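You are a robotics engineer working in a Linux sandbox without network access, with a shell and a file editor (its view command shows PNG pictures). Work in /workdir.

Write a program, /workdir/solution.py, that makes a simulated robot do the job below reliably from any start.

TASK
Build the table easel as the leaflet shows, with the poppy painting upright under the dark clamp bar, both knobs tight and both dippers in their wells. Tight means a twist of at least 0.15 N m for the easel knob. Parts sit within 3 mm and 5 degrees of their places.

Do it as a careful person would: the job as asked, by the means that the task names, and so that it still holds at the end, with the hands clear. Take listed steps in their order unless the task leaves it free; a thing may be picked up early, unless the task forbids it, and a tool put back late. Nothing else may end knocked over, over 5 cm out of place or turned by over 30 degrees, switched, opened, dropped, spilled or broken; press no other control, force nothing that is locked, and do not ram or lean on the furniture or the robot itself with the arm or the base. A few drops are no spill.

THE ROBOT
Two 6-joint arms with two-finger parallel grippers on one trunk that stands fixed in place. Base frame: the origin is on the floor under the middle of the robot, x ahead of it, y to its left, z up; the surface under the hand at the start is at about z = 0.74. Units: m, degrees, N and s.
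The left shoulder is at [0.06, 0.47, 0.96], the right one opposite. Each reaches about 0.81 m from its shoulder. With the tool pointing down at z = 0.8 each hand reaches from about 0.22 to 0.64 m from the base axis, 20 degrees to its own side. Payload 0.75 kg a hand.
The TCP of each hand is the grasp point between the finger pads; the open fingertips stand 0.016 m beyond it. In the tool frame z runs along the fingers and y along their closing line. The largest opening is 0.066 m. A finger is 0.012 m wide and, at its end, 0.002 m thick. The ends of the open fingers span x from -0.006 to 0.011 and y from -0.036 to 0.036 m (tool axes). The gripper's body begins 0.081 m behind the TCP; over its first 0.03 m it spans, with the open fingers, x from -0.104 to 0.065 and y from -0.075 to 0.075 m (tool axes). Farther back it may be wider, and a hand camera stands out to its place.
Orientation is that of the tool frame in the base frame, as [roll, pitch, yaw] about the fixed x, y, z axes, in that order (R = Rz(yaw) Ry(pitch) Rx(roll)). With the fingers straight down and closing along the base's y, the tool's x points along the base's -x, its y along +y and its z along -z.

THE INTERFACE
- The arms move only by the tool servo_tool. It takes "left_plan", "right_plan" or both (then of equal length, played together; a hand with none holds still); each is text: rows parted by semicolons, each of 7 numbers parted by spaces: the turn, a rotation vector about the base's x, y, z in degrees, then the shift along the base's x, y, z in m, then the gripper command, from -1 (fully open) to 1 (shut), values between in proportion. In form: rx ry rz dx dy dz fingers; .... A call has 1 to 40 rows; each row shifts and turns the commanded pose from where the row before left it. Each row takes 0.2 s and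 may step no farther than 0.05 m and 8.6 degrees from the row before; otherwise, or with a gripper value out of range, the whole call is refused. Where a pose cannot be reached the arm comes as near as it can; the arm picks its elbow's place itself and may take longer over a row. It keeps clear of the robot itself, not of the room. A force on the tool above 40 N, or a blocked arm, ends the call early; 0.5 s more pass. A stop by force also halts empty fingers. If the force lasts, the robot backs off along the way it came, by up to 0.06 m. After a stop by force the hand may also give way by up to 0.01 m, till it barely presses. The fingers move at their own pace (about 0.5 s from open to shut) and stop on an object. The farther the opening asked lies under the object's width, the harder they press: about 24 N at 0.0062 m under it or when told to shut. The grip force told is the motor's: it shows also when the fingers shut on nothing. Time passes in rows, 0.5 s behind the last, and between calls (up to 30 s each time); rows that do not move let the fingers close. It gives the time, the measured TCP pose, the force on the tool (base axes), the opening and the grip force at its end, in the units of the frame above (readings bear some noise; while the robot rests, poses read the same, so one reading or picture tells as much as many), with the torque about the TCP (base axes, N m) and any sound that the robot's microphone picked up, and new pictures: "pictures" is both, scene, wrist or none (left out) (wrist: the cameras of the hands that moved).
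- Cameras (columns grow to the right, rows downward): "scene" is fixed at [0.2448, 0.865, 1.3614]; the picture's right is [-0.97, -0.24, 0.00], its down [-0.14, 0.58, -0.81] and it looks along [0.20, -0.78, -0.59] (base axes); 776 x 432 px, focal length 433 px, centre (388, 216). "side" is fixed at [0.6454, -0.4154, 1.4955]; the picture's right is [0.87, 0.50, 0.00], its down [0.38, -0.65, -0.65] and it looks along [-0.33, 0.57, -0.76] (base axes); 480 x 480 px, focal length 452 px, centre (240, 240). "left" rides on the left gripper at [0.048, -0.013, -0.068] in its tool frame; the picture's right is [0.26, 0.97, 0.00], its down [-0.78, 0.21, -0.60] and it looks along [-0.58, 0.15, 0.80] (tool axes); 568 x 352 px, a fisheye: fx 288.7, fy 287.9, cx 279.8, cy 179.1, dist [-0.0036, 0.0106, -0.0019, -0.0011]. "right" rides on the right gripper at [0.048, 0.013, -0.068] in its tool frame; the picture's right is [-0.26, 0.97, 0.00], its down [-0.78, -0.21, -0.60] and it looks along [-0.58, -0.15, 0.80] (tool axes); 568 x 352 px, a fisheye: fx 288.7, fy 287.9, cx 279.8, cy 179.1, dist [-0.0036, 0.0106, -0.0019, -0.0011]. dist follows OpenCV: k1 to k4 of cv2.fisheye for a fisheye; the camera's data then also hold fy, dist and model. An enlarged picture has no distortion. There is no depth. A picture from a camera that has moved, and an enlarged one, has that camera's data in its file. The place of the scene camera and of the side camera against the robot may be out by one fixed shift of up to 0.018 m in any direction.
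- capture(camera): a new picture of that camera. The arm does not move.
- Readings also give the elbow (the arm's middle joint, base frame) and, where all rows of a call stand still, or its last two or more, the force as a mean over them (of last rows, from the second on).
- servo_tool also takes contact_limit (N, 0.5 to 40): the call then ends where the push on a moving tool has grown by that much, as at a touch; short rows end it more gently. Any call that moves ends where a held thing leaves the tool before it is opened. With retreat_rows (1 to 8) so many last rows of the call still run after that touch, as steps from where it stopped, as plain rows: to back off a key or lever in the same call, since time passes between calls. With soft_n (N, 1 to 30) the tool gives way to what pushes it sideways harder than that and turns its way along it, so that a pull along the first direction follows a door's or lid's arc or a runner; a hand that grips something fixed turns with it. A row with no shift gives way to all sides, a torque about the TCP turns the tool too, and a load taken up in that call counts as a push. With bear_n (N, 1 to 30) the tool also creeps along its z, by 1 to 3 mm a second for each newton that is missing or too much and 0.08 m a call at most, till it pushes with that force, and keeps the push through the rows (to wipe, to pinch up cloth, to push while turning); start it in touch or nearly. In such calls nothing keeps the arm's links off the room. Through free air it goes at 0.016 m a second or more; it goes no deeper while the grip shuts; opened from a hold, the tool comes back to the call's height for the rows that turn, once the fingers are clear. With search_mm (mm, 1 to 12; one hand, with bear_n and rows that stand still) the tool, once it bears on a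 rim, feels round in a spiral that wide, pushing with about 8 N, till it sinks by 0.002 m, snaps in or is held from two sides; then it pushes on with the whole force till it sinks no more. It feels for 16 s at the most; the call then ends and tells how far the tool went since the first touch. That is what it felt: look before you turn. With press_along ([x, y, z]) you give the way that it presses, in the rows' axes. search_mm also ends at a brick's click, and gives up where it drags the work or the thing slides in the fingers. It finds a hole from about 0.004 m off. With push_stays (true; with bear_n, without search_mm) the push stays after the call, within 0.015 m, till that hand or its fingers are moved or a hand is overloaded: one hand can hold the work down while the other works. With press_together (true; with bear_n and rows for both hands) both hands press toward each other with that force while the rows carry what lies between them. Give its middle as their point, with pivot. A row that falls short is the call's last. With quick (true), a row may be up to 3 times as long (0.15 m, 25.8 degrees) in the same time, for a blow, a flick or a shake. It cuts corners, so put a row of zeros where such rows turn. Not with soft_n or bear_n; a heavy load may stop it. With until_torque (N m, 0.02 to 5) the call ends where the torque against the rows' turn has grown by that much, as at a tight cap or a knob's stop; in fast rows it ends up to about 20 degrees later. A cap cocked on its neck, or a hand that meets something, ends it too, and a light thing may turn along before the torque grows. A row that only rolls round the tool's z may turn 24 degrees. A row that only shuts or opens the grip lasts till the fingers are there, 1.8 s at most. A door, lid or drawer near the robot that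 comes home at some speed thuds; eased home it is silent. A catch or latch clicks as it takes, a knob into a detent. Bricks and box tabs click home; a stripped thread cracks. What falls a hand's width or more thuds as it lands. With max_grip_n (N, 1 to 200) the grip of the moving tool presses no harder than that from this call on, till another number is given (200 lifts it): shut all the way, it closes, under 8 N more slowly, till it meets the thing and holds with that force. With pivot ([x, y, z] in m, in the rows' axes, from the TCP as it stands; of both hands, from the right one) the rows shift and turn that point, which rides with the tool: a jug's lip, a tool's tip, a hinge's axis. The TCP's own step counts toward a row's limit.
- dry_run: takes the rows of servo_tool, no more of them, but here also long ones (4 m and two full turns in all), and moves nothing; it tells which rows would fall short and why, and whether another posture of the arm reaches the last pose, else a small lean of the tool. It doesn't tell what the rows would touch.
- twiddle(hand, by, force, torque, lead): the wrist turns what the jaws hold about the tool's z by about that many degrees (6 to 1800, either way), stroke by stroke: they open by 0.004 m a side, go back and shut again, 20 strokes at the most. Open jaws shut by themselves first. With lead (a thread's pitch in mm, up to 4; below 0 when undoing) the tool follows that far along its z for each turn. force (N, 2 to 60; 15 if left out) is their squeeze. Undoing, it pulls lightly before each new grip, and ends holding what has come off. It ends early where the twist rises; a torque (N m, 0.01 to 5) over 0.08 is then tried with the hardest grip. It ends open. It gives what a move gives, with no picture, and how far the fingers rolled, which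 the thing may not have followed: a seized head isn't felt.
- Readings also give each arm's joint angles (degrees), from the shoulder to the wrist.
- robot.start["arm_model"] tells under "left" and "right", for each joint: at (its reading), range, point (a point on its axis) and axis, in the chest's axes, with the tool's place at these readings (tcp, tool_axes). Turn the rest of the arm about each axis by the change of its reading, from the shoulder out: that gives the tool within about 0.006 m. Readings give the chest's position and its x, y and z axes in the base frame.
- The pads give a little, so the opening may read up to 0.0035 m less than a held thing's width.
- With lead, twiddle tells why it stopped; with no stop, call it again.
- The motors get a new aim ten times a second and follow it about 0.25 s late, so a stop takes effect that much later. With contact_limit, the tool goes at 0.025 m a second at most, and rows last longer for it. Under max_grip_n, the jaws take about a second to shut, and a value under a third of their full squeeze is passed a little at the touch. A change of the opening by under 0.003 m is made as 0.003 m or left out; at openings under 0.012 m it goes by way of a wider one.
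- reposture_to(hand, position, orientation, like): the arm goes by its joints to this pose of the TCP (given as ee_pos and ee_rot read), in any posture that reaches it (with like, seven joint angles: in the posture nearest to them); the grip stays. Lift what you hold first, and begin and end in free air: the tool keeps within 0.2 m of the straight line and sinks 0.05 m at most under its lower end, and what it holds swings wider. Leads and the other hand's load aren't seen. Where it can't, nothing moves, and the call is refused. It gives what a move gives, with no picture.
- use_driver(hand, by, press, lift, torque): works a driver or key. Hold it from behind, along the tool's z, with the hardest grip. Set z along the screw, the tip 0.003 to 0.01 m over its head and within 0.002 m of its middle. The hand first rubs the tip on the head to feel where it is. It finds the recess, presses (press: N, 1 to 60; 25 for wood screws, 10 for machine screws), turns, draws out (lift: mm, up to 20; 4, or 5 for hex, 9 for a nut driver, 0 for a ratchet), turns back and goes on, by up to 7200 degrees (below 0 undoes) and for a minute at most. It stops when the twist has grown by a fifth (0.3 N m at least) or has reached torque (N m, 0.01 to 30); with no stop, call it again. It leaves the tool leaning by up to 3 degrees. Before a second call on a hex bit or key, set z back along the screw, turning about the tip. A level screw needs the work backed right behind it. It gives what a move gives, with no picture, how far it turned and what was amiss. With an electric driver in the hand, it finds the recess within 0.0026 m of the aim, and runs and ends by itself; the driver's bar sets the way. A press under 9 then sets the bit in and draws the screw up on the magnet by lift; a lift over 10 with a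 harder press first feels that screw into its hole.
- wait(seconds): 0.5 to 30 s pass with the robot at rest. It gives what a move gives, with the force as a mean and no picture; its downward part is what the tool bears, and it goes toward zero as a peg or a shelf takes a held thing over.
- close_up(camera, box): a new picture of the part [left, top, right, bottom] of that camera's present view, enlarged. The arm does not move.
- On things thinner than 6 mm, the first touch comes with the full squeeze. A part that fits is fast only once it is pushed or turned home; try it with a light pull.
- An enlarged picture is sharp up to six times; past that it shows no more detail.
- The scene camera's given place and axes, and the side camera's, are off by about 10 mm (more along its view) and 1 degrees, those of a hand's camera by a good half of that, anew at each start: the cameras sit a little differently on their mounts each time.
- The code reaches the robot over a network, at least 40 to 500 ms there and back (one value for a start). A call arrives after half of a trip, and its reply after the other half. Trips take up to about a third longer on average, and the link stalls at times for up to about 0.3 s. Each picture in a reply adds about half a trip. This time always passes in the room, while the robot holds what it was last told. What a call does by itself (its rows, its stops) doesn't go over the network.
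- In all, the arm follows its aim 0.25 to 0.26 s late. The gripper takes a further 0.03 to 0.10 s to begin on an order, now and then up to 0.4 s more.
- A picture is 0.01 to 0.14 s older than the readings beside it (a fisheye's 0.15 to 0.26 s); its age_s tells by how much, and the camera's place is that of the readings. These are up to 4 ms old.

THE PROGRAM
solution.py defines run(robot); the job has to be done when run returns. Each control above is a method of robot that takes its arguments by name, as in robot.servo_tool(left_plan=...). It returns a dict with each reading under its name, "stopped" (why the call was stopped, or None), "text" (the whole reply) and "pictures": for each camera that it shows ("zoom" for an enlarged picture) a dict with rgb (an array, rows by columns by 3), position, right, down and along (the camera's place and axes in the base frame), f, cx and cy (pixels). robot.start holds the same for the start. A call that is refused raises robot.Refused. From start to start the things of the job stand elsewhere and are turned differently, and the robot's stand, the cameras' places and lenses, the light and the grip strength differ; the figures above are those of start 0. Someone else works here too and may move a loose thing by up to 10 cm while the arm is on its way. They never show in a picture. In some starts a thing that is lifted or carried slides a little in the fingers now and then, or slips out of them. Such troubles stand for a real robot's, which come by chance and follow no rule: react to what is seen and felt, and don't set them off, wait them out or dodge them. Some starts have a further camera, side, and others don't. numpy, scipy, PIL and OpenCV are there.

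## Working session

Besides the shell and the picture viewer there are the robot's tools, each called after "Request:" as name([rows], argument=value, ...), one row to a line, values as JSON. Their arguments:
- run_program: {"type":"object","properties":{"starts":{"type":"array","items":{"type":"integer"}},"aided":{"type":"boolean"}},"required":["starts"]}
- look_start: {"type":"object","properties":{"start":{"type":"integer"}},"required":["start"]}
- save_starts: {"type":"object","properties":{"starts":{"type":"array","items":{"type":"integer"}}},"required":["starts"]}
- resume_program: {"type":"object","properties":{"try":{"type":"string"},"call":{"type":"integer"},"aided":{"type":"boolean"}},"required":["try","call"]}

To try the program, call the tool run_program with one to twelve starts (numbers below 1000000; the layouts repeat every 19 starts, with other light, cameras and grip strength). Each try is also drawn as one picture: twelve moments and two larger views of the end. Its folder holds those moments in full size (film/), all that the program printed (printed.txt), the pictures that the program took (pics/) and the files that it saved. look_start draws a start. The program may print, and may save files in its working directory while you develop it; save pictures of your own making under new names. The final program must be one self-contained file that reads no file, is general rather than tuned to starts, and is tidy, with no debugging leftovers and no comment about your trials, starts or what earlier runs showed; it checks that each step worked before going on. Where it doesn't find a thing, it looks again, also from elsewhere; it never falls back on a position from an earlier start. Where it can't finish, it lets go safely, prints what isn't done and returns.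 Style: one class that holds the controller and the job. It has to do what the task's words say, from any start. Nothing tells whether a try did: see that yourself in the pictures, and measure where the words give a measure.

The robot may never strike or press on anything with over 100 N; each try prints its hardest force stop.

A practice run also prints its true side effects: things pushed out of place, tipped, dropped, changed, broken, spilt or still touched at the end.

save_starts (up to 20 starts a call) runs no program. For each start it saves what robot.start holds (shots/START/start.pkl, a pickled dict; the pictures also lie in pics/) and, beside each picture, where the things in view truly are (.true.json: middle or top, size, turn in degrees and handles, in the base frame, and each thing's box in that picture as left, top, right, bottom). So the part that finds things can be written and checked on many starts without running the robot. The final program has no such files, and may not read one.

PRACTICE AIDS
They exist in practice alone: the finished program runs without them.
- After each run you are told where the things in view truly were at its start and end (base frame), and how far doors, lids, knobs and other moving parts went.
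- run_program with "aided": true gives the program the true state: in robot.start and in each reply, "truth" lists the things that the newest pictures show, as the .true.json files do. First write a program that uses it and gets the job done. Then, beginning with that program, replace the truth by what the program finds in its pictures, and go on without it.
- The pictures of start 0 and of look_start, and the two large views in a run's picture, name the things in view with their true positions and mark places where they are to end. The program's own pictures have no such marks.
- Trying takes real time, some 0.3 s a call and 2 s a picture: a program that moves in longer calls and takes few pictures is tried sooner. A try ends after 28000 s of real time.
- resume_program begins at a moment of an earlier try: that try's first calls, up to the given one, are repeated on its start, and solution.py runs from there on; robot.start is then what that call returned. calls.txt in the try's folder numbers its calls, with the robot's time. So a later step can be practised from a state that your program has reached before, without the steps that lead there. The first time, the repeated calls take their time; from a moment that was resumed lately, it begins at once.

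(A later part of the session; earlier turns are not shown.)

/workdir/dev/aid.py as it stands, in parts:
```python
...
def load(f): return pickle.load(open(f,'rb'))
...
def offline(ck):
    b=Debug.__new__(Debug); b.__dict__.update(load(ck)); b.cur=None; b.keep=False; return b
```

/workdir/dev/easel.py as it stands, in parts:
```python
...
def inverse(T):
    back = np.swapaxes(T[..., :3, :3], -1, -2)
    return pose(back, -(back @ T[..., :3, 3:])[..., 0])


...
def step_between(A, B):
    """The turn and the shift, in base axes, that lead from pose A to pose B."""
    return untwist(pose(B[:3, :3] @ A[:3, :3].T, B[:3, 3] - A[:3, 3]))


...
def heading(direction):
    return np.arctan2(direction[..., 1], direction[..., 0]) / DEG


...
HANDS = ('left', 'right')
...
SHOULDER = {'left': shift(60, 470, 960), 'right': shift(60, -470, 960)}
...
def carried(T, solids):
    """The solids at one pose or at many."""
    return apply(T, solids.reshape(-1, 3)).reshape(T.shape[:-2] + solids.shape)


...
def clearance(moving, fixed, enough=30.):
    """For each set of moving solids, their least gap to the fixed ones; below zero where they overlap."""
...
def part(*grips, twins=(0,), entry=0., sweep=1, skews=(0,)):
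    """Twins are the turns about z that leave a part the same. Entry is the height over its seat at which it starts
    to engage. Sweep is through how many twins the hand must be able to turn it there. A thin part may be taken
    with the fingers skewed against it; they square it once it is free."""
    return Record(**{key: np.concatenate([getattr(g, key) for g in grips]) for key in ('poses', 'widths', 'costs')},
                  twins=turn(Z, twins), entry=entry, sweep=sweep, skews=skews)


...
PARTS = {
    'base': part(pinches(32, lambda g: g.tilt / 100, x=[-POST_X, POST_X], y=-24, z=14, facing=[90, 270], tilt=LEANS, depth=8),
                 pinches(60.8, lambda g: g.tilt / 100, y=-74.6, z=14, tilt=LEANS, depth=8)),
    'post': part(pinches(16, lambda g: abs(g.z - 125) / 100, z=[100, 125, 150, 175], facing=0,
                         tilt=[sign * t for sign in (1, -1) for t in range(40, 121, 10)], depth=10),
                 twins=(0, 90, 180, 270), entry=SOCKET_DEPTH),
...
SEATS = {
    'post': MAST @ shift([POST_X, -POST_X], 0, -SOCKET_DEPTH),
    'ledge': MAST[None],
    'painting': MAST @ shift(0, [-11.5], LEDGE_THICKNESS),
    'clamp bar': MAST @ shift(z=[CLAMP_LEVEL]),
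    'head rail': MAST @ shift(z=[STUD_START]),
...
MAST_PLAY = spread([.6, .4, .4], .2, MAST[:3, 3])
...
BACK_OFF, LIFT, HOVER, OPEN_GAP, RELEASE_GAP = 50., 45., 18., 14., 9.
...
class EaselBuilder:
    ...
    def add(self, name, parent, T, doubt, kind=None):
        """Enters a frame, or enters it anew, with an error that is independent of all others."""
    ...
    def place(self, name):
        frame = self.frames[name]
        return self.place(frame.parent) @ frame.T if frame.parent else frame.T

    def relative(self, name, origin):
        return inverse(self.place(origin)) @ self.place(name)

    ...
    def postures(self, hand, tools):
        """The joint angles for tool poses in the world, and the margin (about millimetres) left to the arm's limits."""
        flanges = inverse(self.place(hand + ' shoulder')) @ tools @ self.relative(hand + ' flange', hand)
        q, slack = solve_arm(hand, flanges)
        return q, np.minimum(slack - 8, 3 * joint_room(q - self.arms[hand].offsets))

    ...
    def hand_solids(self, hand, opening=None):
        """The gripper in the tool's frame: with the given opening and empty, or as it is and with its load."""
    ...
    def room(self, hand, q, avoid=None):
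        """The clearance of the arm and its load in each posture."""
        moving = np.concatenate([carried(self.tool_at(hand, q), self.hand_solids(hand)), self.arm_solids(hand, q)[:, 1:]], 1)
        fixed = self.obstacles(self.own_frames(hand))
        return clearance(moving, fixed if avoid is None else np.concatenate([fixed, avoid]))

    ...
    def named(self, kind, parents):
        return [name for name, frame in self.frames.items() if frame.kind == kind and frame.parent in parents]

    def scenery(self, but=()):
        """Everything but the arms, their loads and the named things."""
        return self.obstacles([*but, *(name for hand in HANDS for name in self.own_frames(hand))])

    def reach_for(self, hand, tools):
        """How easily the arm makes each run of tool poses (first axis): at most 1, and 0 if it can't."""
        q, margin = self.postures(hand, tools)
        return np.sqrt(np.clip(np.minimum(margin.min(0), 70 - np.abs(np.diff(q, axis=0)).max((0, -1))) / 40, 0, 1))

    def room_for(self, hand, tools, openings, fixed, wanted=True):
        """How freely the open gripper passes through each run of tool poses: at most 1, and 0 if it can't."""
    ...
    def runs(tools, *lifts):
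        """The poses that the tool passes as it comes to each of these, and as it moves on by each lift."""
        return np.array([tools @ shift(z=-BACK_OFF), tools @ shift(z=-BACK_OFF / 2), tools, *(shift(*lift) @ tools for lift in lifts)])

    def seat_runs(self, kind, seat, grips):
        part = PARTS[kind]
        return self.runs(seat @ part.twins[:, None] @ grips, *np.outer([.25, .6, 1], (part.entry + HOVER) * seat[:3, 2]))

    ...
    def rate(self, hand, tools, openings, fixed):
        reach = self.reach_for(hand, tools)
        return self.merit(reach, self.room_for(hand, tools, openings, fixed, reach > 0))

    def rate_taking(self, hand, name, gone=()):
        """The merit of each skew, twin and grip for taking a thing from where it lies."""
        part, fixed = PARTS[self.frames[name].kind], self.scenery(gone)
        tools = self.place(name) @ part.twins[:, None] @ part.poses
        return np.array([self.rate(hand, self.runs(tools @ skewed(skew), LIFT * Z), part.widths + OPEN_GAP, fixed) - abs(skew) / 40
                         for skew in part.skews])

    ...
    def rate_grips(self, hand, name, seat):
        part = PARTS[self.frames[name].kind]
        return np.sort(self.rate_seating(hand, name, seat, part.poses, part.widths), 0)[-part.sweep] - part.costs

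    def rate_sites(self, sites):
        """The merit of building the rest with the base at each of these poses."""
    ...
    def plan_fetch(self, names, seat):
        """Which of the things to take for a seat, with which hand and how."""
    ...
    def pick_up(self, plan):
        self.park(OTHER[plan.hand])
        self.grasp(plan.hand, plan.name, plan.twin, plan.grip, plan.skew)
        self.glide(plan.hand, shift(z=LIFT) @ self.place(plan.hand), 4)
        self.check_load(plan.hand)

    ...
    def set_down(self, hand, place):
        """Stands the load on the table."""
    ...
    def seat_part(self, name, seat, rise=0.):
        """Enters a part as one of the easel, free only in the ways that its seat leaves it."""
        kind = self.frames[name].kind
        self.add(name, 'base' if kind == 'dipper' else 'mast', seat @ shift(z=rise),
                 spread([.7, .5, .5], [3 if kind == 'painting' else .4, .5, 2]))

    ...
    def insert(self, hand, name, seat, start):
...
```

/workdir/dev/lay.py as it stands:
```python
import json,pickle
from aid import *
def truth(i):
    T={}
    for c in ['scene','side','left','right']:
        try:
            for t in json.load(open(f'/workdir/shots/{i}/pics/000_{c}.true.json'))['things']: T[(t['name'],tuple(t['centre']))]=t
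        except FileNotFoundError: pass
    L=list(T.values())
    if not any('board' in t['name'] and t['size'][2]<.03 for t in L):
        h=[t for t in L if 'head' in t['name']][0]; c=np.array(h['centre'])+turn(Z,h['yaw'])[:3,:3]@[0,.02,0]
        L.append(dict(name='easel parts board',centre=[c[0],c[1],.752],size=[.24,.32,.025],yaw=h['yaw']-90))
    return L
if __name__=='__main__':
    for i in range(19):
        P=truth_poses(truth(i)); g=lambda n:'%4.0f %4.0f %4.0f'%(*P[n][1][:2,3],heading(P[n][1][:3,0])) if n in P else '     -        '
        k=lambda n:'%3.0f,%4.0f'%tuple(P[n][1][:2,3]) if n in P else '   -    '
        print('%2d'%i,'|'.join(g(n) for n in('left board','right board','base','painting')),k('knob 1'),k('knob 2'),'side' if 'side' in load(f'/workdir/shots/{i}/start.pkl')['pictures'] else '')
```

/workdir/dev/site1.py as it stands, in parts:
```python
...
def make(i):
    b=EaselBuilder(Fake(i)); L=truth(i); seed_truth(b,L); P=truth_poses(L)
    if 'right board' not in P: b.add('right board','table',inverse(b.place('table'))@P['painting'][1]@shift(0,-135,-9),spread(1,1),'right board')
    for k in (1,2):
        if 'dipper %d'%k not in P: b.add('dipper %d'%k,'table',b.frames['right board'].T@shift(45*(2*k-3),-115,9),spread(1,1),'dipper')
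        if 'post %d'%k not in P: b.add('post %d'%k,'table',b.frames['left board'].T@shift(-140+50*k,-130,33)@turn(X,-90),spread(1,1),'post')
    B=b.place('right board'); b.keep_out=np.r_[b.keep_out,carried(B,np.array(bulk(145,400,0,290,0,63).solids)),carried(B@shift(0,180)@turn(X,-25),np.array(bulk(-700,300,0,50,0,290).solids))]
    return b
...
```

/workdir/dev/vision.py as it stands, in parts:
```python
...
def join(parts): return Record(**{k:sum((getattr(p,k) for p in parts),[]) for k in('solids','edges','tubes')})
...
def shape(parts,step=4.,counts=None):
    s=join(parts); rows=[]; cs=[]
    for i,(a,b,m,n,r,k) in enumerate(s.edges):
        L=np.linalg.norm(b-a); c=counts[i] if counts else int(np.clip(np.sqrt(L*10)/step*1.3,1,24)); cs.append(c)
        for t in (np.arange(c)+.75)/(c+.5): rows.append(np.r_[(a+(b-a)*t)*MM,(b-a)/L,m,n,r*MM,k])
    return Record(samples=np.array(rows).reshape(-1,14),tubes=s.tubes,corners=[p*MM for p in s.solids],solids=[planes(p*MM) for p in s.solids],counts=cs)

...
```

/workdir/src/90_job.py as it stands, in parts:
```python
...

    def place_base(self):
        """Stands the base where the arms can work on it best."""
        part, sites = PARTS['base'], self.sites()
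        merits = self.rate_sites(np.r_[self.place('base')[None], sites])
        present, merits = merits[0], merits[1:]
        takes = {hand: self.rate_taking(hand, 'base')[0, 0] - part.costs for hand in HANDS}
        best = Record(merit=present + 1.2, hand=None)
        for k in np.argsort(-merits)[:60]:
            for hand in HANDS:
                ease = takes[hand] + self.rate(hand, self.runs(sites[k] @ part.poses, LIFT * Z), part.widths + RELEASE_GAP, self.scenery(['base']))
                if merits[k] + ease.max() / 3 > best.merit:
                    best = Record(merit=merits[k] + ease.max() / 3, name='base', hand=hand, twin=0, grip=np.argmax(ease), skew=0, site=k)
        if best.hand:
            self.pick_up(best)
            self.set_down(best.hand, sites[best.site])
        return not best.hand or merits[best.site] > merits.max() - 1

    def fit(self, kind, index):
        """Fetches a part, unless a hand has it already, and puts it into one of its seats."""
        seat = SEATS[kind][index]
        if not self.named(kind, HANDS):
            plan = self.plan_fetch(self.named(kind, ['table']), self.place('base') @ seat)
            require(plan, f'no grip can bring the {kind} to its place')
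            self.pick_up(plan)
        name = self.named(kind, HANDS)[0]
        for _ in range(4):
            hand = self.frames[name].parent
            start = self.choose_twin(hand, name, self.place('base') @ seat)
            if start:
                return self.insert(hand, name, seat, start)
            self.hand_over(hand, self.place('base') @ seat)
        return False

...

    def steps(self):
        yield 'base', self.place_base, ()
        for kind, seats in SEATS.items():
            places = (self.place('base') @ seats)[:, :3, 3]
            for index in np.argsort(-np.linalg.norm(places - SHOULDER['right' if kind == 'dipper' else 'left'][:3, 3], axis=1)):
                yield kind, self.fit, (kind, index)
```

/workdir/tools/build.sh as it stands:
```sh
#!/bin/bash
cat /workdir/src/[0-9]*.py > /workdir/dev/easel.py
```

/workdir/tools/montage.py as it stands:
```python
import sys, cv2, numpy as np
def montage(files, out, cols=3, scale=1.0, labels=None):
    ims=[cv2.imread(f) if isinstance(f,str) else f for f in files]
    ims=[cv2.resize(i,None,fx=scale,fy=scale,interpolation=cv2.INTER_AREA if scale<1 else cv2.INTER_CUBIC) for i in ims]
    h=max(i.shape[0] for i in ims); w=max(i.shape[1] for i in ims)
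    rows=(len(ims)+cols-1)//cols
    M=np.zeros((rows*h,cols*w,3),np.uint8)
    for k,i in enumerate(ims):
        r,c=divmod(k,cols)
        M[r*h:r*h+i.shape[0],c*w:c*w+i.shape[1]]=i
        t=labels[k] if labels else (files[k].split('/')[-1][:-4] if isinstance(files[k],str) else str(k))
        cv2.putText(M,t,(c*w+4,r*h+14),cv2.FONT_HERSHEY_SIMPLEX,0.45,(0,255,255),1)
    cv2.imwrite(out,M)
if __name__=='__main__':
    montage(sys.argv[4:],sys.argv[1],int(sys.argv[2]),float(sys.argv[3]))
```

View /workdir/runs/023_start11/film.png

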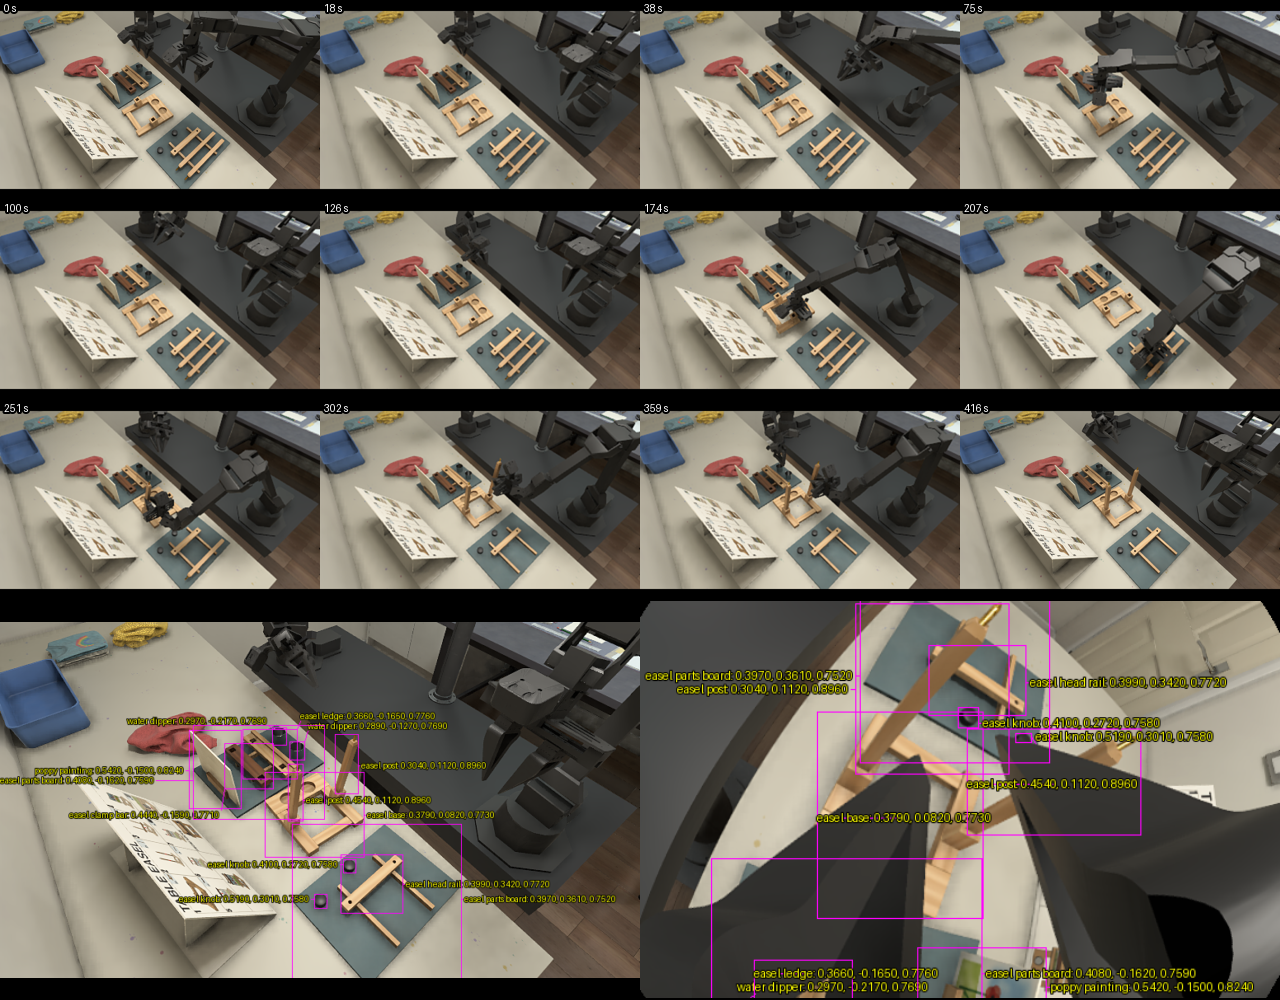

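```bash
cd /workdir; sed -n '166,176p;187,200p' runs/023_start11/calls.txt | cut -c1-420; cd dev; cat > t2.py <<'E'
from aid import *
b=offline('/workdir/runs/023_start11/ck_s2.pk')
seat=b.place('base')@SEATS['ledge'][0]; part=PARTS['ledge']
for h in HANDS:
    p=b.rate_grips(h,'ledge',seat); t=b.rate_taking(h,'ledge').max((0,1))
    print(h,'put',[(round(part.poses[g][0,3]),round(part.poses[g][0,2],1),round(part.poses[g][1,1]),round(p[g],1)) for g in np.flatnonzero(p>-9)])
    print(h,'take',[(round(part.poses[g][0,3]),round(part.poses[g][0,2],1),round(part.poses[g][1,1]),round(t[g],1)) for g in np.flatnonzero(t>-9)])
E
python t2.py | sed 's/np.float64//g'
```

```text
166 318.6 s servo_tool
167 319.8 s wait
168 319.9 s capture
169 320.9 s servo_tool
170 321.9 s servo_tool
171 322.7 s servo_tool
172 323.5 s servo_tool
173 324.8 s servo_tool
174 325.8 s servo_tool
175 331.0 s servo_tool
176 332.6 s servo_tool
187 349.9 s servo_tool
188 351.1 s wait
189 351.2 s capture
190 352.2 s servo_tool
191 353.0 s servo_tool
192 354.0 s servo_tool
193 355.1 s servo_tool
194 356.5 s servo_tool
195 358.1 s servo_tool
196 359.2 s wait
197 359.3 s capture
198 361.2 s servo_tool
199 367.2 s servo_tool
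200 368.3 s wait
left put []
left take [(-104, (0.3), -1, (1.4)), (-102, (0.2), -1, (1.2)), (-96, (0.2), 1, (1.1)), (-98, (0.3), 1, (1.5)), (-99, (0.5), 1, (1.5)), (-95, (0.5), -1, (1.0)), (-94, (0.3), -1, (1.4)), (-92, (0.2), -1, (1.0)), (-86, (0.2), 1, (0.8)), (-88, (0.3), 1, (1.4)), (-89, (0.5), 1, (1.5)), (-32, (0.6), -1, (1.0)), (-32, (0.5), -1, (0.8)), (-26, (0.5), 1, (0.6)), (-28, (0.6), 1, (1.0)), (-29, (0.8), 1, (0.8)), (-7, (0.6), -1, (0.4))]
right put []
right take [(-104, (0.3), -1, (1.2)), (-102, (0.2), -1, (1.5)), (-101, (0.0), -1, (1.5)), (-100, (-0.2), -1, (1.5)), (-98, (-0.3), -1, (1.5)), (-97, (-0.5), -1, (1.5)), (-91, (-0.5), 1, (1.5)), (-92, (-0.3), 1, (1.5)), (-94, (-0.2), 1, (1.5)), (-95, (0.0), 1, (1.5)), (-96, (0.2), 1, (1.5)), (-98, (0.3), 1, (1.1)), (-95, (0.5), -1, (0.2)), (-94, (0.3), -1, (1.4)), (-92, (0.2), -1, (1.5)), (-91, (0.0), -1, (1.5)), (-90, (-0.2), -1, (1.5)), (-88, (-0.3), -1, (1.5)), (-87, (-0.5), -1, (1.5)), (-81, (-0.5), 1, (1.5)), (-82, (-0.3), 1, (1.5)), (-84, (-0.2), 1, (1.5)), (-85, (0.0), 1, (1.5)), (-86, (0.2), 1, (1.5)), (-88, (0.3), 1, (1.2)), (-32, (0.6), -1, (0.9)), (-32, (0.5), -1, (1.3)), (-31, (0.3), -1, (1.3)), (-29, (0.2), -1, (1.3)), (-28, (0.0), -1, (1.3)), (-27, (-0.2), -1, (1.2)), (-25, (-0.3), -1, (1.1)), (-24, (-0.5), -1, (1.1)), (-18, (-0.6), 1, (1.2)), (-18, (-0.5), 1, (1.1)), (-19, (-0.3), 1, (1.1)), (-21, (-0.2), 1, (1.1)), (-22, (0.0), 1, (1.2)), (-23, (0.2), 1, (1.3)), (-25, (0.3), 1, (1.3)), (-26, (0.5), 1, (0.9)), (-7, (0.6), -1, (1.0)), (-7, (0.5), -1, (1.5)), (-6, (0.3), -1, (1.5)), (-4, (0.2), -1, (1.5)), (-3, (0.0), -1, (1.5)), (-2, (-0.2), -1, (1.5)), (0, (-0.3), -1, (1.5)), (1, (-0.5), -1, (1.5)), (7, (-0.5), 1, (1.5)), (6, (-0.3), 1, (1.5)), (4, (-0.2), 1, (1.5)), (3, (0.0), 1, (1.5)), (2, (0.2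), 1, (1.5)), (0, (0.3), 1, (1.5)), (-1, (0.5), 1, (1.3)), (18, (0.6), -1, (1.2)), (18, (0.5), -1, (1.1)), (19, (0.3), -1, (1.0)), (21, (0.2), -1, (1.1)), (22, (0.0), -1, (1.2)), (23, (-0.2), -1, (1.3)), (25, (-0.3), -1, (1.3)), (26, (-0.5), -1, (1.3)), (28, (-0.6), -1, (1.3)), (29, (-0.8), -1, (1.0)), (33, (-0.8), 1, (1.0)), (32, (-0.6), 1, (1.2)), (32, (-0.5), 1, (1.3)), (31, (-0.3), 1, (1.3)), (29, (-0.2), 1, (1.3)), (28, (0.0), 1, (1.3)), (27, (0.2), 1, (1.2)), (25, (0.3), 1, (1.1)), (24, (0.5), 1, (1.1)), (22, (0.6), 1, (0.5)), (43, (0.5), -1, (1.0)), (47, (0.6), 1, (0.6)), (81, (0.5), -1, (1.5)), (82, (0.3), -1, (1.5)), (84, (0.2), -1, (1.5)), (85, (0.0), -1, (1.5)), (86, (-0.2), -1, (1.5)), (88, (-0.3), -1, (1.5)), (89, (-0.5), -1, (1.3)), (94, (-0.3), 1, (1.5)), (92, (-0.2), 1, (1.5)), (91, (0.0), 1, (1.5)), (90, (0.2), 1, (1.5)), (88, (0.3), 1, (1.5)), (87, (0.5), 1, (1.5)), (85, (0.6), 1, (1.3)), (91, (0.5), -1, (1.5)), (92, (0.3), -1, (1.5)), (94, (0.2), -1, (1.5)), (95, (0.0), -1, (1.5)), (96, (-0.2), -1, (1.5)), (98, (-0.3), -1, (1.5)), (104, (-0.3), 1, (1.4)), (102, (-0.2), 1, (1.5)), (101, (0.0), 1, (1.5)), (100, (0.2), 1, (1.5)), (98, (0.3), 1, (1.5)), (97, (0.5), 1, (1.5)), (95, (0.6), 1, (1.3))]
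```

```bash
cd /workdir/dev; cat > t2.py <<'E'
from aid import *
b=offline('/workdir/runs/023_start11/ck_s2.pk')
seat=b.place('base')@SEATS['ledge'][0]; part=PARTS['ledge']
tools=b.seat_runs('ledge',seat,part.poses)
for h in HANDS:
    r=b.reach_for(h,tools)[0]; r3=b.reach_for(h,tools[[0,2,-1]])[0]; room=b.room_for(h,tools,part.widths+RELEASE_GAP,b.scenery(['ledge']))[0]
    q,m=b.postures(h,tools)
    print(h,(r>0).sum(),(r3>0).sum(),(room>0).sum())
    for g in np.flatnonzero((room>0)&(r3>0)): print('  ',part.poses[g][:3,3],part.poses[g][:3,2],r[g],r3[g],room[g],m[:,0,g])
    for g in np.flatnonzero((r>0))[::3]:
        gaps=[clearance(carried(t[0,g][None],b.hand_solids(h,55)),b.scenery(['ledge']))[0] for t in tools]
        print('  R',part.poses[g][:3,3],part.poses[g][:3,2],'%.1f'%r[g],np.array(gaps))
print(b.place('base')[:3,3],b.place('left shoulder')[:3,3],b.place('right shoulder')[:3,3])
E
python t2.py
```

```text
left 153 153 0
  R [-106.06   -6.9     9.84] [ 0.77 -0.   -0.64] 0.5 [-63.52 -79.37 -80.42 -34.9   11.78  28.19]
  R [-103.56   -6.9    13.49] [ 0.34 -0.   -0.94] 1.0 [ -4.8  -13.31 -16.6  -16.96  11.81  28.86]
  R [-99.57  -6.9   15.4 ] [-0.17 -0.   -0.98] 1.0 [-44.77 -40.38 -35.99 -36.11   7.2   23.77]
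  R [-90.56  -6.9   11.2 ] [-0.64  0.   -0.77] 0.9 [-28.91 -25.03 -22.17 -21.87 -20.78  30.  ]
  R [-93.66  -6.9   14.36] [-0.17  0.   -0.98] 1.0 [-39.34 -43.73 -41.9  -42.02  12.2   26.69]
  R [-97.92  -6.9   15.54] [ 0.34  0.   -0.94] 1.0 [-22.72 -23.29 -23.45 -17.79  11.81  28.86]
  R [-102.2    -6.9    14.44] [ 0.77  0.   -0.64] 0.6 [-38.92 -36.15 -17.01  -2.15  11.78  28.19]
  R [-95.44  -6.9   11.2 ] [ 0.64 -0.   -0.77] 0.9 [-30.16 -49.04 -66.58  -7.6   11.8   23.13]
  R [-92.34  -6.9   14.36] [ 0.17 -0.   -0.98] 1.0 [-16.83 -16.68 -16.53 -16.89  11.82  25.08]
  R [-88.08  -6.9   15.54] [-0.34 -0.   -0.94] 0.5 [-23.13 -19.9  -28.5  -28.38  12.06  22.34]
  R [-81.4   -6.9   12.43] [-0.5   0.   -0.87] 1.0 [-22.76 -23.1  -22.49 -22.19 -12.7   24.14]
  R [-85.   -6.9  15. ] [ 0.  0. -1.] 1.0 [-33.32 -33.27 -33.22 -33.34  11.83  23.75]
  R [-89.4   -6.9   15.43] [ 0.5   0.   -0.87] 1.0 [-11.8  -23.24 -23.41 -17.79  11.81  24.78]
  R [-93.43  -6.9   13.6 ] [ 0.87  0.   -0.5 ] 0.3 [-51.84 -30.2  -22.96  -8.52  11.78  22.97]
  R [-57.44  -6.9   11.2 ] [ 0.64 -0.   -0.77] 1.0 [-30.21 -44.28 -28.58 -16.96   8.01  30.  ]
  R [-54.34  -6.9   14.36] [ 0.17 -0.   -0.98] 1.0 [-41.86 -43.8  -39.51 -39.39  11.72  28.37]
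  R [-42.56  -6.9   11.2 ] [-0.64  0.   -0.77] 0.6 [-26.2  -29.31 -29.59 -27.92 -17.05  30.  ]
  R [-45.66  -6.9   14.36] [-0.17  0.   -0.98] 1.0 [-22.08 -22.4  -22.72 -21.94  11.84  27.3 ]
  R [-49.92  -6.9   15.54] [ 0.34  0.   -0.94] 1.0 [-23.83 -32.34 -40.84 -40.96   9.96  28.78]
  R [-54.2   -6.9   14.44] [ 0.77  0.   -0.64] 0.9 [ -7.29  -9.49 -23.41 -13.41  12.14  30.  ]
  R [-33.06  -6.9    9.84] [ 0.77 -0.   -0.64] 1.0 [-45.7  -26.56 -16.56 -16.92  -3.26  30.  ]
  R [-30.56  -6.9   13.49] [ 0.34 -0.   -0.94] 1.0 [-43.19 -40.01 -31.5  -31.38   1.41  30.  ]
  R [-26.57  -6.9   15.4 ] [-0.17 -0.   -0.98] 0.6 [-23.18 -23.33 -23.48 -19.34  18.33  30.  ]
  R [-20.66  -6.9   14.36] [-0.17  0.   -0.98] 1.0 [-22.02 -22.34 -22.66 -21.89  20.01  30.  ]
  R [-24.92  -6.9   15.54] [ 0.34  0.   -0.94] 1.0 [-42.87 -34.37 -30.33 -25.74   1.41  30.  ]
  R [-29.2   -6.9   14.44] [ 0.77  0.   -0.64] 1.0 [-11.77 -23.35 -23.57 -23.03  -1.44  30.  ]
  R [-8.06 -6.9   9.84] [ 0.77 -0.   -0.64] 1.0 [-20.7  -21.79 -40.91 -41.03 -20.59  30.  ]
  R [-5.56 -6.9  13.49] [ 0.34 -0.   -0.94] 1.0 [-24.79 -30.23 -30.38 -19.22   7.52  30.  ]
  R [-1.57 -6.9  15.4 ] [-0.17 -0.   -0.98] 0.4 [-20.85 -23.3  -23.45 -17.79  -2.78  30.  ]
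  R [ 4.34 -6.9  14.36] [-0.17  0.   -0.98] 1.0 [-19.44 -22.28 -22.61 -21.83  22.71  30.  ]
  R [ 0.08 -6.9  15.54] [ 0.34  0.   -0.94] 1.0 [-24.79 -29.17 -29.17 -10.8    2.9   30.  ]
  R [-4.2  -6.9  14.44] [ 0.77  0.   -0.64] 1.0 [-23.3  -25.65 -38.52 -38.4  -20.59  30.  ]
  R [16.94 -6.9   9.84] [ 0.77 -0.   -0.64] 1.0 [-27.67 -36.5  -22.88 -22.52 -12.68  30.  ]
  R [19.44 -6.9  13.49] [ 0.34 -0.   -0.94] 1.0 [-19.2  -23.55 -23.71 -23.35   8.31  30.  ]
  R [30.56 -6.9  13.49] [-0.34  0.   -0.94] 0.5 [-43.82 -39.44 -31.   -30.7    0.48  30.  ]
  R [26.57 -6.9  15.4 ] [ 0.17  0.   -0.98] 1.0 [-21.67 -21.99 -22.31 -19.93  17.6   30.  ]
  R [22.16 -6.9  15.06] [ 0.64  0.   -0.77] 1.0 [-35.81 -22.6  -30.52 -24.53  -1.19  30.  ]
  R [41.57 -6.9   8.4 ] [ 0.87 -0.   -0.5 ] 1.0 [-34.87 -22.89 -23.01 -22.65 -22.53  10.77]
  R [43.4  -6.9  12.43] [ 0.5  -0.   -0.87] 1.0 [-27.4  -27.4  -27.08 -23.51 -15.6   30.  ]
  R [47.  -6.9 15. ] [ 0. -0. -1.] 0.7 [-17.02 -16.9  -16.78 -17.08   9.88  23.13]
  R [51.57 -6.9  15.4 ] [ 0.17  0.   -0.98] 1.0 [-21.73 -22.05 -22.37 -18.38  13.83  26.88]
  R [47.16 -6.9  15.06] [ 0.64  0.   -0.77] 1.0 [-30.07 -30.46 -30.58 -24.79  -1.08  30.  ]
  R [79.57 -6.9   8.4 ] [ 0.87 -0.   -0.5 ] 1.0 [-22.87 -30.8  -31.7  -30.49 -23.57 -11.33]
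  R [81.4  -6.9  12.43] [ 0.5  -0.   -0.87] 1.0 [-23.66 -23.83 -22.93 -22.81 -13.11  22.44]
  R [85.  -6.9 15. ] [ 0. -0. -1.] 0.2 [-34.02 -33.9  -33.78 -34.08  10.52  23.17]
  R [88.08 -6.9  15.54] [ 0.34  0.   -0.94] 1.0 [-21.75 -20.25 -28.   -27.7   10.55  21.78]
  R [83.8  -6.9  14.44] [ 0.77  0.   -0.64] 1.0 [-30.51 -30.59 -30.59 -29.07  10.64  24.45]
  R [89.94 -6.9   9.84] [ 0.77 -0.   -0.64] 1.0 [-30.54 -30.59 -30.59 -26.44 -23.39  14.87]
  R [92.44 -6.9  13.49] [ 0.34 -0.   -0.94] 1.0 [-18.32 -23.71 -32.37 -32.07  10.56  27.4 ]
  R [99.57 -6.9  15.4 ] [ 0.17  0.   -0.98] 0.9 [-44.61 -40.99 -36.53 -36.83   7.04  22.39]
  R [95.16 -6.9  15.06] [ 0.64  0.   -0.77] 1.0 [-24.66 -21.92 -22.34 -16.07  10.7   29.01]
right 0 0 0
[379.    82.13 739.87] [ 64.06 468.98 959.46] [  57.51 -469.13  961.02]
```

```bash
cd /workdir; python - <<'E'
p='src/90_job.py'; s=open(p).read()
old=s[s.index("    def place_base(self):"):s.index("    def fit(self, kind, index):")]
new='''    def order(self):
        """The seats in the leaflet's order. Of a pair, the one farther from the hand that is likely to come is first."""
        for kind, seats in SEATS.items():
            away = (self.place('base') @ seats)[:, :3, 3] - SHOULDER['right' if kind == 'dipper' else 'left'][:3, 3]
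            yield from ((kind, seats[index]) for index in np.argsort(-np.linalg.norm(away, axis=1)))

    def rehearse(self, site, to_beat):
        """Plans the whole build with the base at a site, on a copy of the belief, and gives its merit."""
        real, total = (self.frames, self.covariance), 0.
        self.frames, self.covariance = {name: Record(**vars(frame)) for name, frame in real[0].items()}, real[1].copy()
        self.frames['base'].T = inverse(self.place('table')) @ site
        for kind, seat in self.order():
            names = self.named(kind, ['table'])
            plan = self.plan_fetch(names, site @ seat)
            total += plan.merit - 3 if plan else -20
            self.trace.append((kind, plan))
            if total < to_beat:
                break
            self.seat_part(plan.name if plan else names[0], seat)
        self.frames, self.covariance = real
        return total

    def place_base(self):
        """Stands the base where the arms can work on it best."""
        part, sites = PARTS['base'], self.sites()
        merits, tried = self.rate_sites(sites), []
        takes = {hand: self.rate_taking(hand, 'base')[0, 0] - part.costs for hand in HANDS}
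        best = Record(merit=self.rehearse(self.place('base'), -60) + 1, hand=None)
        for site in sites[np.argsort(-merits)]:
            if len(tried) < 14 and all(np.linalg.norm(step_between(site, other)) > 20 for other in tried):
                eases = [takes[hand] + self.rate(hand, self.runs(site @ part.poses, LIFT * Z), part.widths + RELEASE_GAP,
                                                 self.scenery(['base'])) for hand in HANDS]
                if np.max(eases) > 0:
                    tried.append(site)
                    merit = self.rehearse(site, best.merit) + (np.max(eases) - 3) / 3
                    if merit > best.merit:
                        k, grip = np.unravel_index(np.argmax(eases), np.shape(eases))
                        best = Record(merit=merit, name='base', hand=HANDS[k], twin=0, grip=grip, skew=0, site=site)
        if best.hand:
            self.pick_up(best)
            self.set_down(best.hand, best.site)
        return True

'''
s=s.replace(old,new)
s=s.replace('''    def fit(self, kind, index):
        """Fetches a part, unless a hand has it already, and puts it into one of its seats."""
        seat = SEATS[kind][index]
''','''    def fit(self, kind, seat):
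        """Fetches a part, unless a hand has it already, and puts it into one of its seats."""
''')
s=s[:s.index("    def steps(self):")]+'''    def steps(self):
        yield 'base', self.place_base, ()
        yield from [(kind, self.fit, (kind, seat)) for kind, seat in self.order()]
'''
open(p,'w').write(s)
E
tools/build.sh; cd dev; cat > site2.py <<'E'
from site1 import *
class Stop(Exception): pass
def summary(tr): return ' '.join('%s:%s'%(k[:2],'--' if p is None else p.hand[0]+'%.1f'%p.merit) for k,p in tr)
for i in map(int,sys.argv[1:]):
    b=make(i); b.add('mast','base',np.eye(4),MAST_PLAY); t=time.time(); log=[]
    reh=b.rehearse
    def r(site,to_beat):
        b.trace=[]; m=reh(site,to_beat); log.append((m,site,b.trace)); return m
    b.rehearse=r; b.pick_up=lambda p:None; b.set_down=lambda h,s:None
    b.place_base()
    print('layout',i,'%.0fs'%(time.time()-t))
    full=[l for l in log if len(l[2])==10]
    for m,site,tr in sorted(full,key=lambda l:-l[0])[:2]+[log[0]]: print('   %5.1f #%d (%.0f %.0f %.0f)'%(m,[l[0] for l in log].index(m),*site[:2,3],heading(site[:3,0])),summary(tr),flush=True)
E
(timeout 560 python site2.py 11 0 1 2 3 4 5 6 7 8 > /tmp/a.txt 2>&1 &) ; timeout 560 python site2.py 9 10 12 13 14 15 16 17 18 > /tmp/b.txt 2>&1; cat /tmp/a.txt /tmp/b.txt
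```

```text
layout 11 56s
    -4.9 #14 (412 114 -75) po:l3.1 po:l3.1 le:l2.3 pa:r2.4 cl:r1.6 he:l3.1 kn:l1.8 kn:l2.1 di:l2.8 di:r2.9
    -5.3 #8 (327 100 -105) po:l3.1 po:l3.1 le:r1.2 pa:r2.6 cl:r2.7 he:l3.1 kn:l1.9 kn:l2.1 di:l2.6 di:r2.4
    -6.4 #0 (450 95 -92) po:l3.1 po:l3.1 le:l2.4 pa:r2.5 cl:r1.7 he:l1.8 kn:l1.5 kn:l1.9 di:l2.7 di:r2.9
layout 0 32s
   -23.3 #0 (443 130 -85) po:l3.1 po:l3.1 le:l2.4 pa:r2.5 cl:-- he:l3.1 kn:l1.8 kn:l1.9 di:l2.9 di:r2.8
   -23.3 #0 (443 130 -85) po:l3.1 po:l3.1 le:l2.4 pa:r2.5 cl:-- he:l3.1 kn:l1.8 kn:l1.9 di:l2.9 di:r2.8
layout 1 29s
    -6.1 #3 (434 118 0) po:l3.1 po:l3.0 le:l2.4 pa:r0.9 cl:r1.6 he:l3.1 kn:l2.0 kn:l2.2 di:r2.7 di:r2.9
    -6.3 #4 (434 148 30) po:l3.1 po:l2.9 le:l2.4 pa:l1.1 cl:r1.6 he:l3.1 kn:l2.5 kn:l2.2 di:l2.2 di:r2.7
    -9.3 #0 (513 148 -82) po:l3.1 po:l3.1 le:l2.2 pa:r0.4 cl:r1.6 he:l2.5 kn:l1.1 kn:l1.7 di:l2.7 di:r2.4
layout 2 58s
    -8.2 #4 (467 144 -90) po:l3.1 po:l3.1 le:r1.2 pa:r1.4 cl:r1.1 he:l2.9 kn:l1.7 kn:l1.9 di:l2.8 di:r2.6
    -8.3 #3 (467 114 -90) po:l3.1 po:l3.1 le:r1.2 pa:r1.5 cl:r1.1 he:l2.8 kn:l1.5 kn:l1.8 di:l2.8 di:r2.8
   -61.9 #0 (548 116 -94) po:l3.1 po:l3.0 le:-- pa:r1.0 cl:-- he:--
layout 3 51s
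    -6.8 #1 (421 65 -15) po:l3.1 po:l3.1 le:r0.9 pa:r1.2 cl:r1.6 he:l3.1 kn:l2.3 kn:l2.0 di:r2.9 di:r3.0
    -7.3 #3 (506 50 15) po:l3.1 po:l3.1 le:r1.2 pa:r1.2 cl:r1.6 he:l3.0 kn:l2.2 kn:l2.0 di:r2.5 di:r2.9
   -48.4 #0 (570 44 93) po:l2.9 po:l3.0 le:r1.2 pa:r0.5 cl:r1.6 he:l3.0 kn:l1.4 kn:l1.9 di:-- di:--
layout 4 64s
    -4.3 #2 (379 -26 75) po:l3.1 po:l3.1 le:r1.2 pa:r2.5 cl:r2.9 he:l3.1 kn:l1.8 kn:l2.3 di:r2.8 di:r3.0
    -4.4 #6 (359 -26 90) po:l3.1 po:l3.0 le:r1.2 pa:r2.7 cl:r2.9 he:l3.1 kn:l1.7 kn:l2.1 di:r2.7 di:r3.1
   -10.3 #0 (476 6 -95) po:l2.6 po:l3.1 le:r0.8 pa:r2.5 cl:r0.8 he:l1.5 kn:r1.3 kn:l1.2 di:r2.9 di:r3.0
layout 5 36s
   -43.3 #1 (406 32 0) po:l3.1 po:l3.0 le:-- pa:r1.1 cl:-- he:l3.1 kn:l2.0 kn:l2.5 di:r2.9 di:r3.0
   -62.9 #0 (570 32 -92) po:l1.6 po:l3.0 le:-- pa:r1.4 cl:-- he:--
layout 6 70s
    -6.1 #2 (430 24 0) po:l3.1 po:l3.1 le:r1.1 pa:r1.7 cl:r1.6 he:l3.1 kn:l1.9 kn:l2.4 di:r2.9 di:r3.1
   -24.6 #1 (390 24 0) po:l3.1 po:l3.0 le:-- pa:r1.6 cl:r1.6 he:l3.1 kn:l1.9 kn:l1.9 di:r3.0 di:r3.1
   -49.7 #0 (530 17 -100) po:l2.6 po:l3.1 le:r-0.2 pa:r2.5 cl:r-0.2 he:l1.2 kn:-- kn:-- di:r2.5 di:r2.9
layout 9 50s
   -25.0 #9 (440 106 0) po:l3.0 po:l3.1 le:r1.2 pa:r1.6 cl:-- he:l3.1 kn:l2.0 kn:l2.5 di:r2.7 di:r2.9
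   -25.2 #5 (454 136 -90) po:l3.1 po:l3.1 le:r1.2 pa:r2.5 cl:-- he:l2.8 kn:l1.7 kn:l1.9 di:l2.8 di:r2.7
   -45.1 #0 (504 117 -91) po:l3.1 po:l3.0 le:r1.2 pa:r2.3 cl:-- he:l2.0 kn:-- kn:l1.8 di:l2.9 di:l2.6
layout 10 38s
    -4.3 #11 (400 -58 60) po:l3.1 po:l3.1 le:r1.2 pa:r2.5 cl:r3.1 he:l3.1 kn:l1.8 kn:l1.9 di:r2.9 di:r3.1
    -4.4 #13 (369 -28 90) po:l3.1 po:l3.1 le:r1.2 pa:r2.7 cl:r3.0 he:l3.1 kn:l1.7 kn:l2.2 di:r2.7 di:r3.0
   -66.0 #0 (502 -88 -93) po:l1.6 po:l3.0 le:-- pa:r2.5 cl:r0.3 he:l1.6 kn:-- kn:--
layout 12 39s
    -3.7 #2 (345 -50 75) po:l3.1 po:l3.1 le:r1.2 pa:r3.0 cl:r3.0 he:l3.1 kn:l1.7 kn:l2.2 di:r3.0 di:r3.0
    -3.7 #1 (385 -50 75) po:l3.1 po:l3.1 le:r1.2 pa:r3.0 cl:r3.0 he:l3.1 kn:l1.8 kn:l2.2 di:r2.9 di:r3.0
    -6.2 #0 (409 -49 -93) po:l2.9 po:l3.1 le:r1.2 pa:r2.7 cl:r2.8 he:l2.2 kn:r1.0 kn:l1.8 di:r3.0 di:r3.0
layout 13 55s
    -6.7 #4 (441 28 0) po:l3.1 po:l3.1 le:r1.1 pa:r1.1 cl:r1.6 he:l3.1 kn:l1.9 kn:l2.4 di:r2.9 di:r3.0
    -7.5 #2 (425 13 15) po:l3.1 po:l2.7 le:r1.0 pa:r1.1 cl:r1.6 he:l3.1 kn:l2.0 kn:l1.9 di:r2.9 di:r3.1
   -66.3 #0 (524 20 -93) po:l1.5 po:l3.0 le:r-0.8 pa:r1.9 cl:-- he:-- kn:--
layout 14 37s
    -8.9 #2 (487 58 0) po:l3.1 po:l3.0 le:r0.4 pa:r1.0 cl:r1.3 he:l3.0 kn:l1.9 kn:l1.8 di:r2.7 di:r2.9
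    -9.4 #1 (447 58 0) po:l3.1 po:l3.0 le:r0.5 pa:r1.0 cl:r0.5 he:l3.1 kn:l1.9 kn:l1.8 di:r2.9 di:r3.0
   -61.9 #0 (563 55 -94) po:l2.5 po:l3.1 le:-- pa:r1.6 cl:-- he:--
layout 15 54s
    -7.0 #1 (446 -27 75) po:l3.1 po:l3.1 le:r1.2 pa:r1.2 cl:r2.8 he:l3.0 kn:l2.0 kn:l1.9 di:r2.0 di:r2.8
    -7.0 #5 (453 -12 0) po:l3.1 po:l3.1 le:r1.2 pa:r1.0 cl:r1.7 he:l3.0 kn:l2.0 kn:l1.9 di:r3.0 di:r3.0
   -27.8 #0 (578 0 -4) po:l2.5 po:l3.1 le:r1.2 pa:r0.6 cl:r1.7 he:l3.0 kn:-- kn:l1.8 di:r2.6 di:r2.8
layout 16 63s
    -9.3 #1 (458 -31 0) po:l2.8 po:l2.9 le:r1.2 pa:r-0.1 cl:r1.6 he:l3.1 kn:l1.7 kn:l1.4 di:r3.0 di:r3.1
   -64.6 #0 (593 -58 -91) po:l1.7 po:l2.4 le:-- pa:r0.4 cl:-- he:--
layout 17 67s
    -7.2 #3 (445 -25 75) po:l3.0 po:l3.0 le:r1.0 pa:r1.1 cl:r2.9 he:l3.0 kn:l1.8 kn:l2.1 di:r2.0 di:r2.9
    -7.7 #1 (435 -10 15) po:l3.1 po:l2.9 le:r0.8 pa:r0.9 cl:r1.5 he:l3.0 kn:l1.8 kn:l2.2 di:r3.0 di:r3.1
   -28.2 #0 (492 1 74) po:l3.0 po:l3.0 le:r0.9 pa:r0.4 cl:r2.6 he:l3.0 kn:l1.8 kn:l1.9 di:-- di:r2.3
layout 18 43s
    -4.2 #6 (346 200 -90) po:l3.1 po:l3.1 le:r1.2 pa:r2.5 cl:l2.6 he:l3.1 kn:l2.0 kn:l2.4 di:l3.0 di:l2.9
    -4.5 #3 (422 170 60) po:l3.1 po:l3.1 le:r1.2 pa:l1.7 cl:l2.6 he:l3.1 kn:l2.5 kn:l2.5 di:l3.1 di:l2.7
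    -5.9 #0 (421 155 -100) po:l3.1 po:l3.1 le:r1.2 pa:r2.5 cl:r1.6 he:l2.9 kn:l1.8 kn:l1.9 di:l3.1 di:l2.9
```

```bash
cd /workdir/dev; cat /tmp/a.txt | tail -7; cat > t3.py <<'E'
from site1 import *
for i in range(19):
    b=make(i); out=''
    for n in ('ledge','clamp bar'):
        r=b.relative(n,'right board'); out+=' | %s xyz %s tilt %.0f yaw %.0f take '%(n[:2],r[:3,3].round(),np.degrees(np.arctan2(r[2,1],r[2,2])),heading(r[:3,0]))
        gone=['ledge','painting'] if n=='clamp bar' else []
        out+=' '.join('%s%d'%(h[0],(b.rate_taking(h,n,gone)>-9).sum()) for h in HANDS)
    print(i,out)
E
python t3.py; ls /workdir/shots/0/pics; cd /workdir; python - <<'E'
import cv2,json,sys
sys.path.insert(0,'tools'); from montage import montage
ims=[];L=[]
for i in (0,2,5,6,9,12,14,17):
    for c in ('side',):
        im=cv2.imread(f'shots/{i}/pics/000_{c}.png'); T=[t for t in json.load(open(f'shots/{i}/pics/000_{c}.true.json'))['things'] if 'clamp' in t['name']]
        if not T: continue
        l,t,r,b=T[0]['box']; cx,cy=(l+r)//2,(t+b)//2; im=cv2.copyMakeBorder(im,100,100,100,100,0)[int(cy)+10:int(cy)+190,int(cx)+10:int(cx)+190]; ims.append(im); L.append(str(i))
montage(ims,'view/a.png',4,2,L)
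E
```

```text
    -6.1 #2 (430 24 0) po:l3.1 po:l3.1 le:r1.1 pa:r1.7 cl:r1.6 he:l3.1 kn:l1.9 kn:l2.4 di:r2.9 di:r3.1
   -24.6 #1 (390 24 0) po:l3.1 po:l3.0 le:-- pa:r1.6 cl:r1.6 he:l3.1 kn:l1.9 kn:l1.9 di:r3.0 di:r3.1
   -49.7 #0 (530 17 -100) po:l2.6 po:l3.1 le:r-0.2 pa:r2.5 cl:r-0.2 he:l1.2 kn:-- kn:-- di:r2.5 di:r2.9
layout 7 52s
    -4.6 #1 (375 -15 90) po:l3.1 po:l3.1 le:r1.2 pa:r2.4 cl:r3.1 he:l3.0 kn:l2.2 kn:l2.1 di:r2.4 di:r2.8
   -26.8 #0 (482 9 99) po:l3.1 po:l3.1 le:r1.2 pa:r1.7 cl:r2.4 he:l3.1 kn:l1.8 kn:l2.1 di:l1.9 di:--
   -26.8 #0 (482 9 99) po:l3.1 po:l3.1 le:r1.2 pa:r1.7 cl:r2.4 he:l3.1 kn:l1.8 kn:l2.1 di:l1.9 di:--
0  | le xyz [ -1. -35.  25.] tilt 0 yaw -0 take l33 r97 | cl xyz [-10.  77.  17.] tilt -27 yaw 10 take l0 r0
1  | le xyz [ -0. -35.  25.] tilt 0 yaw -0 take l15 r87 | cl xyz [-0. 40. 25.] tilt 0 yaw -0 take l0 r60
2  | le xyz [  0. -35.  25.] tilt 0 yaw -0 take l0 r69 | cl xyz [35. 67. 21.] tilt -17 yaw 170 take l0 r33
3  | le xyz [ -0. -35.  25.] tilt 0 yaw 0 take l0 r105 | cl xyz [-0. 40. 25.] tilt 0 yaw 0 take l0 r102
4  | le xyz [  0. -35.  25.] tilt 0 yaw -0 take l0 r109 | cl xyz [-0. 40. 25.] tilt 0 yaw -0 take l0 r96
5  | le xyz [  0. -35.  25.] tilt 0 yaw -0 take l0 r102 | cl xyz [-9. 80. 18.] tilt -31 yaw -12 take l0 r0
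6  | le xyz [ -1. -35.  25.] tilt 0 yaw 0 take l0 r105 | cl xyz [24. 60. 22.] tilt -21 yaw -177 take l0 r73
7  | le xyz [  0. -35.  25.] tilt 0 yaw 0 take l0 r111 | cl xyz [ 0. 40. 25.] tilt 0 yaw 0 take l0 r119
8  | le xyz [ -1. -35.  25.] tilt 0 yaw -0 take l12 r99 | cl xyz [-0. 40. 25.] tilt 0 yaw -0 take l0 r118
9  | le xyz [  0. -35.  25.] tilt 0 yaw -0 take l0 r84 | cl xyz [-44.  82.  13.] tilt -12 yaw 13 take l0 r0
10  | le xyz [  0. -34.  25.] tilt 0 yaw -0 take l0 r112 | cl xyz [-0. 40. 25.] tilt 0 yaw -0 take l0 r123
11  | le xyz [ -1. -35.  25.] tilt 0 yaw -0 take l24 r106 | cl xyz [ 0. 40. 25.] tilt 0 yaw -0 take l7 r113
12  | le xyz [  0. -35.  25.] tilt 0 yaw 0 take l0 r84 | cl xyz [-10.  58.  25.] tilt 0 yaw 27 take l0 r110
13  | le xyz [  0. -35.  25.] tilt 0 yaw -0 take l0 r104 | cl xyz [-0. 40. 25.] tilt 0 yaw -0 take l0 r119
14  | le xyz [  0. -35.  25.] tilt 0 yaw 0 take l0 r1 | cl xyz [-4. 12. 25.] tilt 0 yaw -178 take l0 r65
15  | le xyz [ -0. -35.  25.] tilt 0 yaw 0 take l0 r111 | cl xyz [ 0. 40. 25.] tilt 0 yaw 0 take l0 r109
16  | le xyz [  0. -35.  25.] tilt 0 yaw -0 take l0 r111 | cl xyz [ 0. 40. 25.] tilt 0 yaw -0 take l0 r100
17  | le xyz [ -0. -35.  25.] tilt 0 yaw 0 take l0 r66 | cl xyz [-7. 47. 25.] tilt 0 yaw 17 take l0 r125
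18  | le xyz [ -0. -35.  25.] tilt 0 yaw 0 take l35 r88 | cl xyz [ 0. 40. 25.] tilt 0 yaw 0 take l11 r94
000_left.json
000_left.png
000_left.true.json
000_right.json
000_right.png
000_right.true.json
000_scene.json
000_scene.png
000_scene.true.json
000_side.json
000_side.png
000_side.true.json
```

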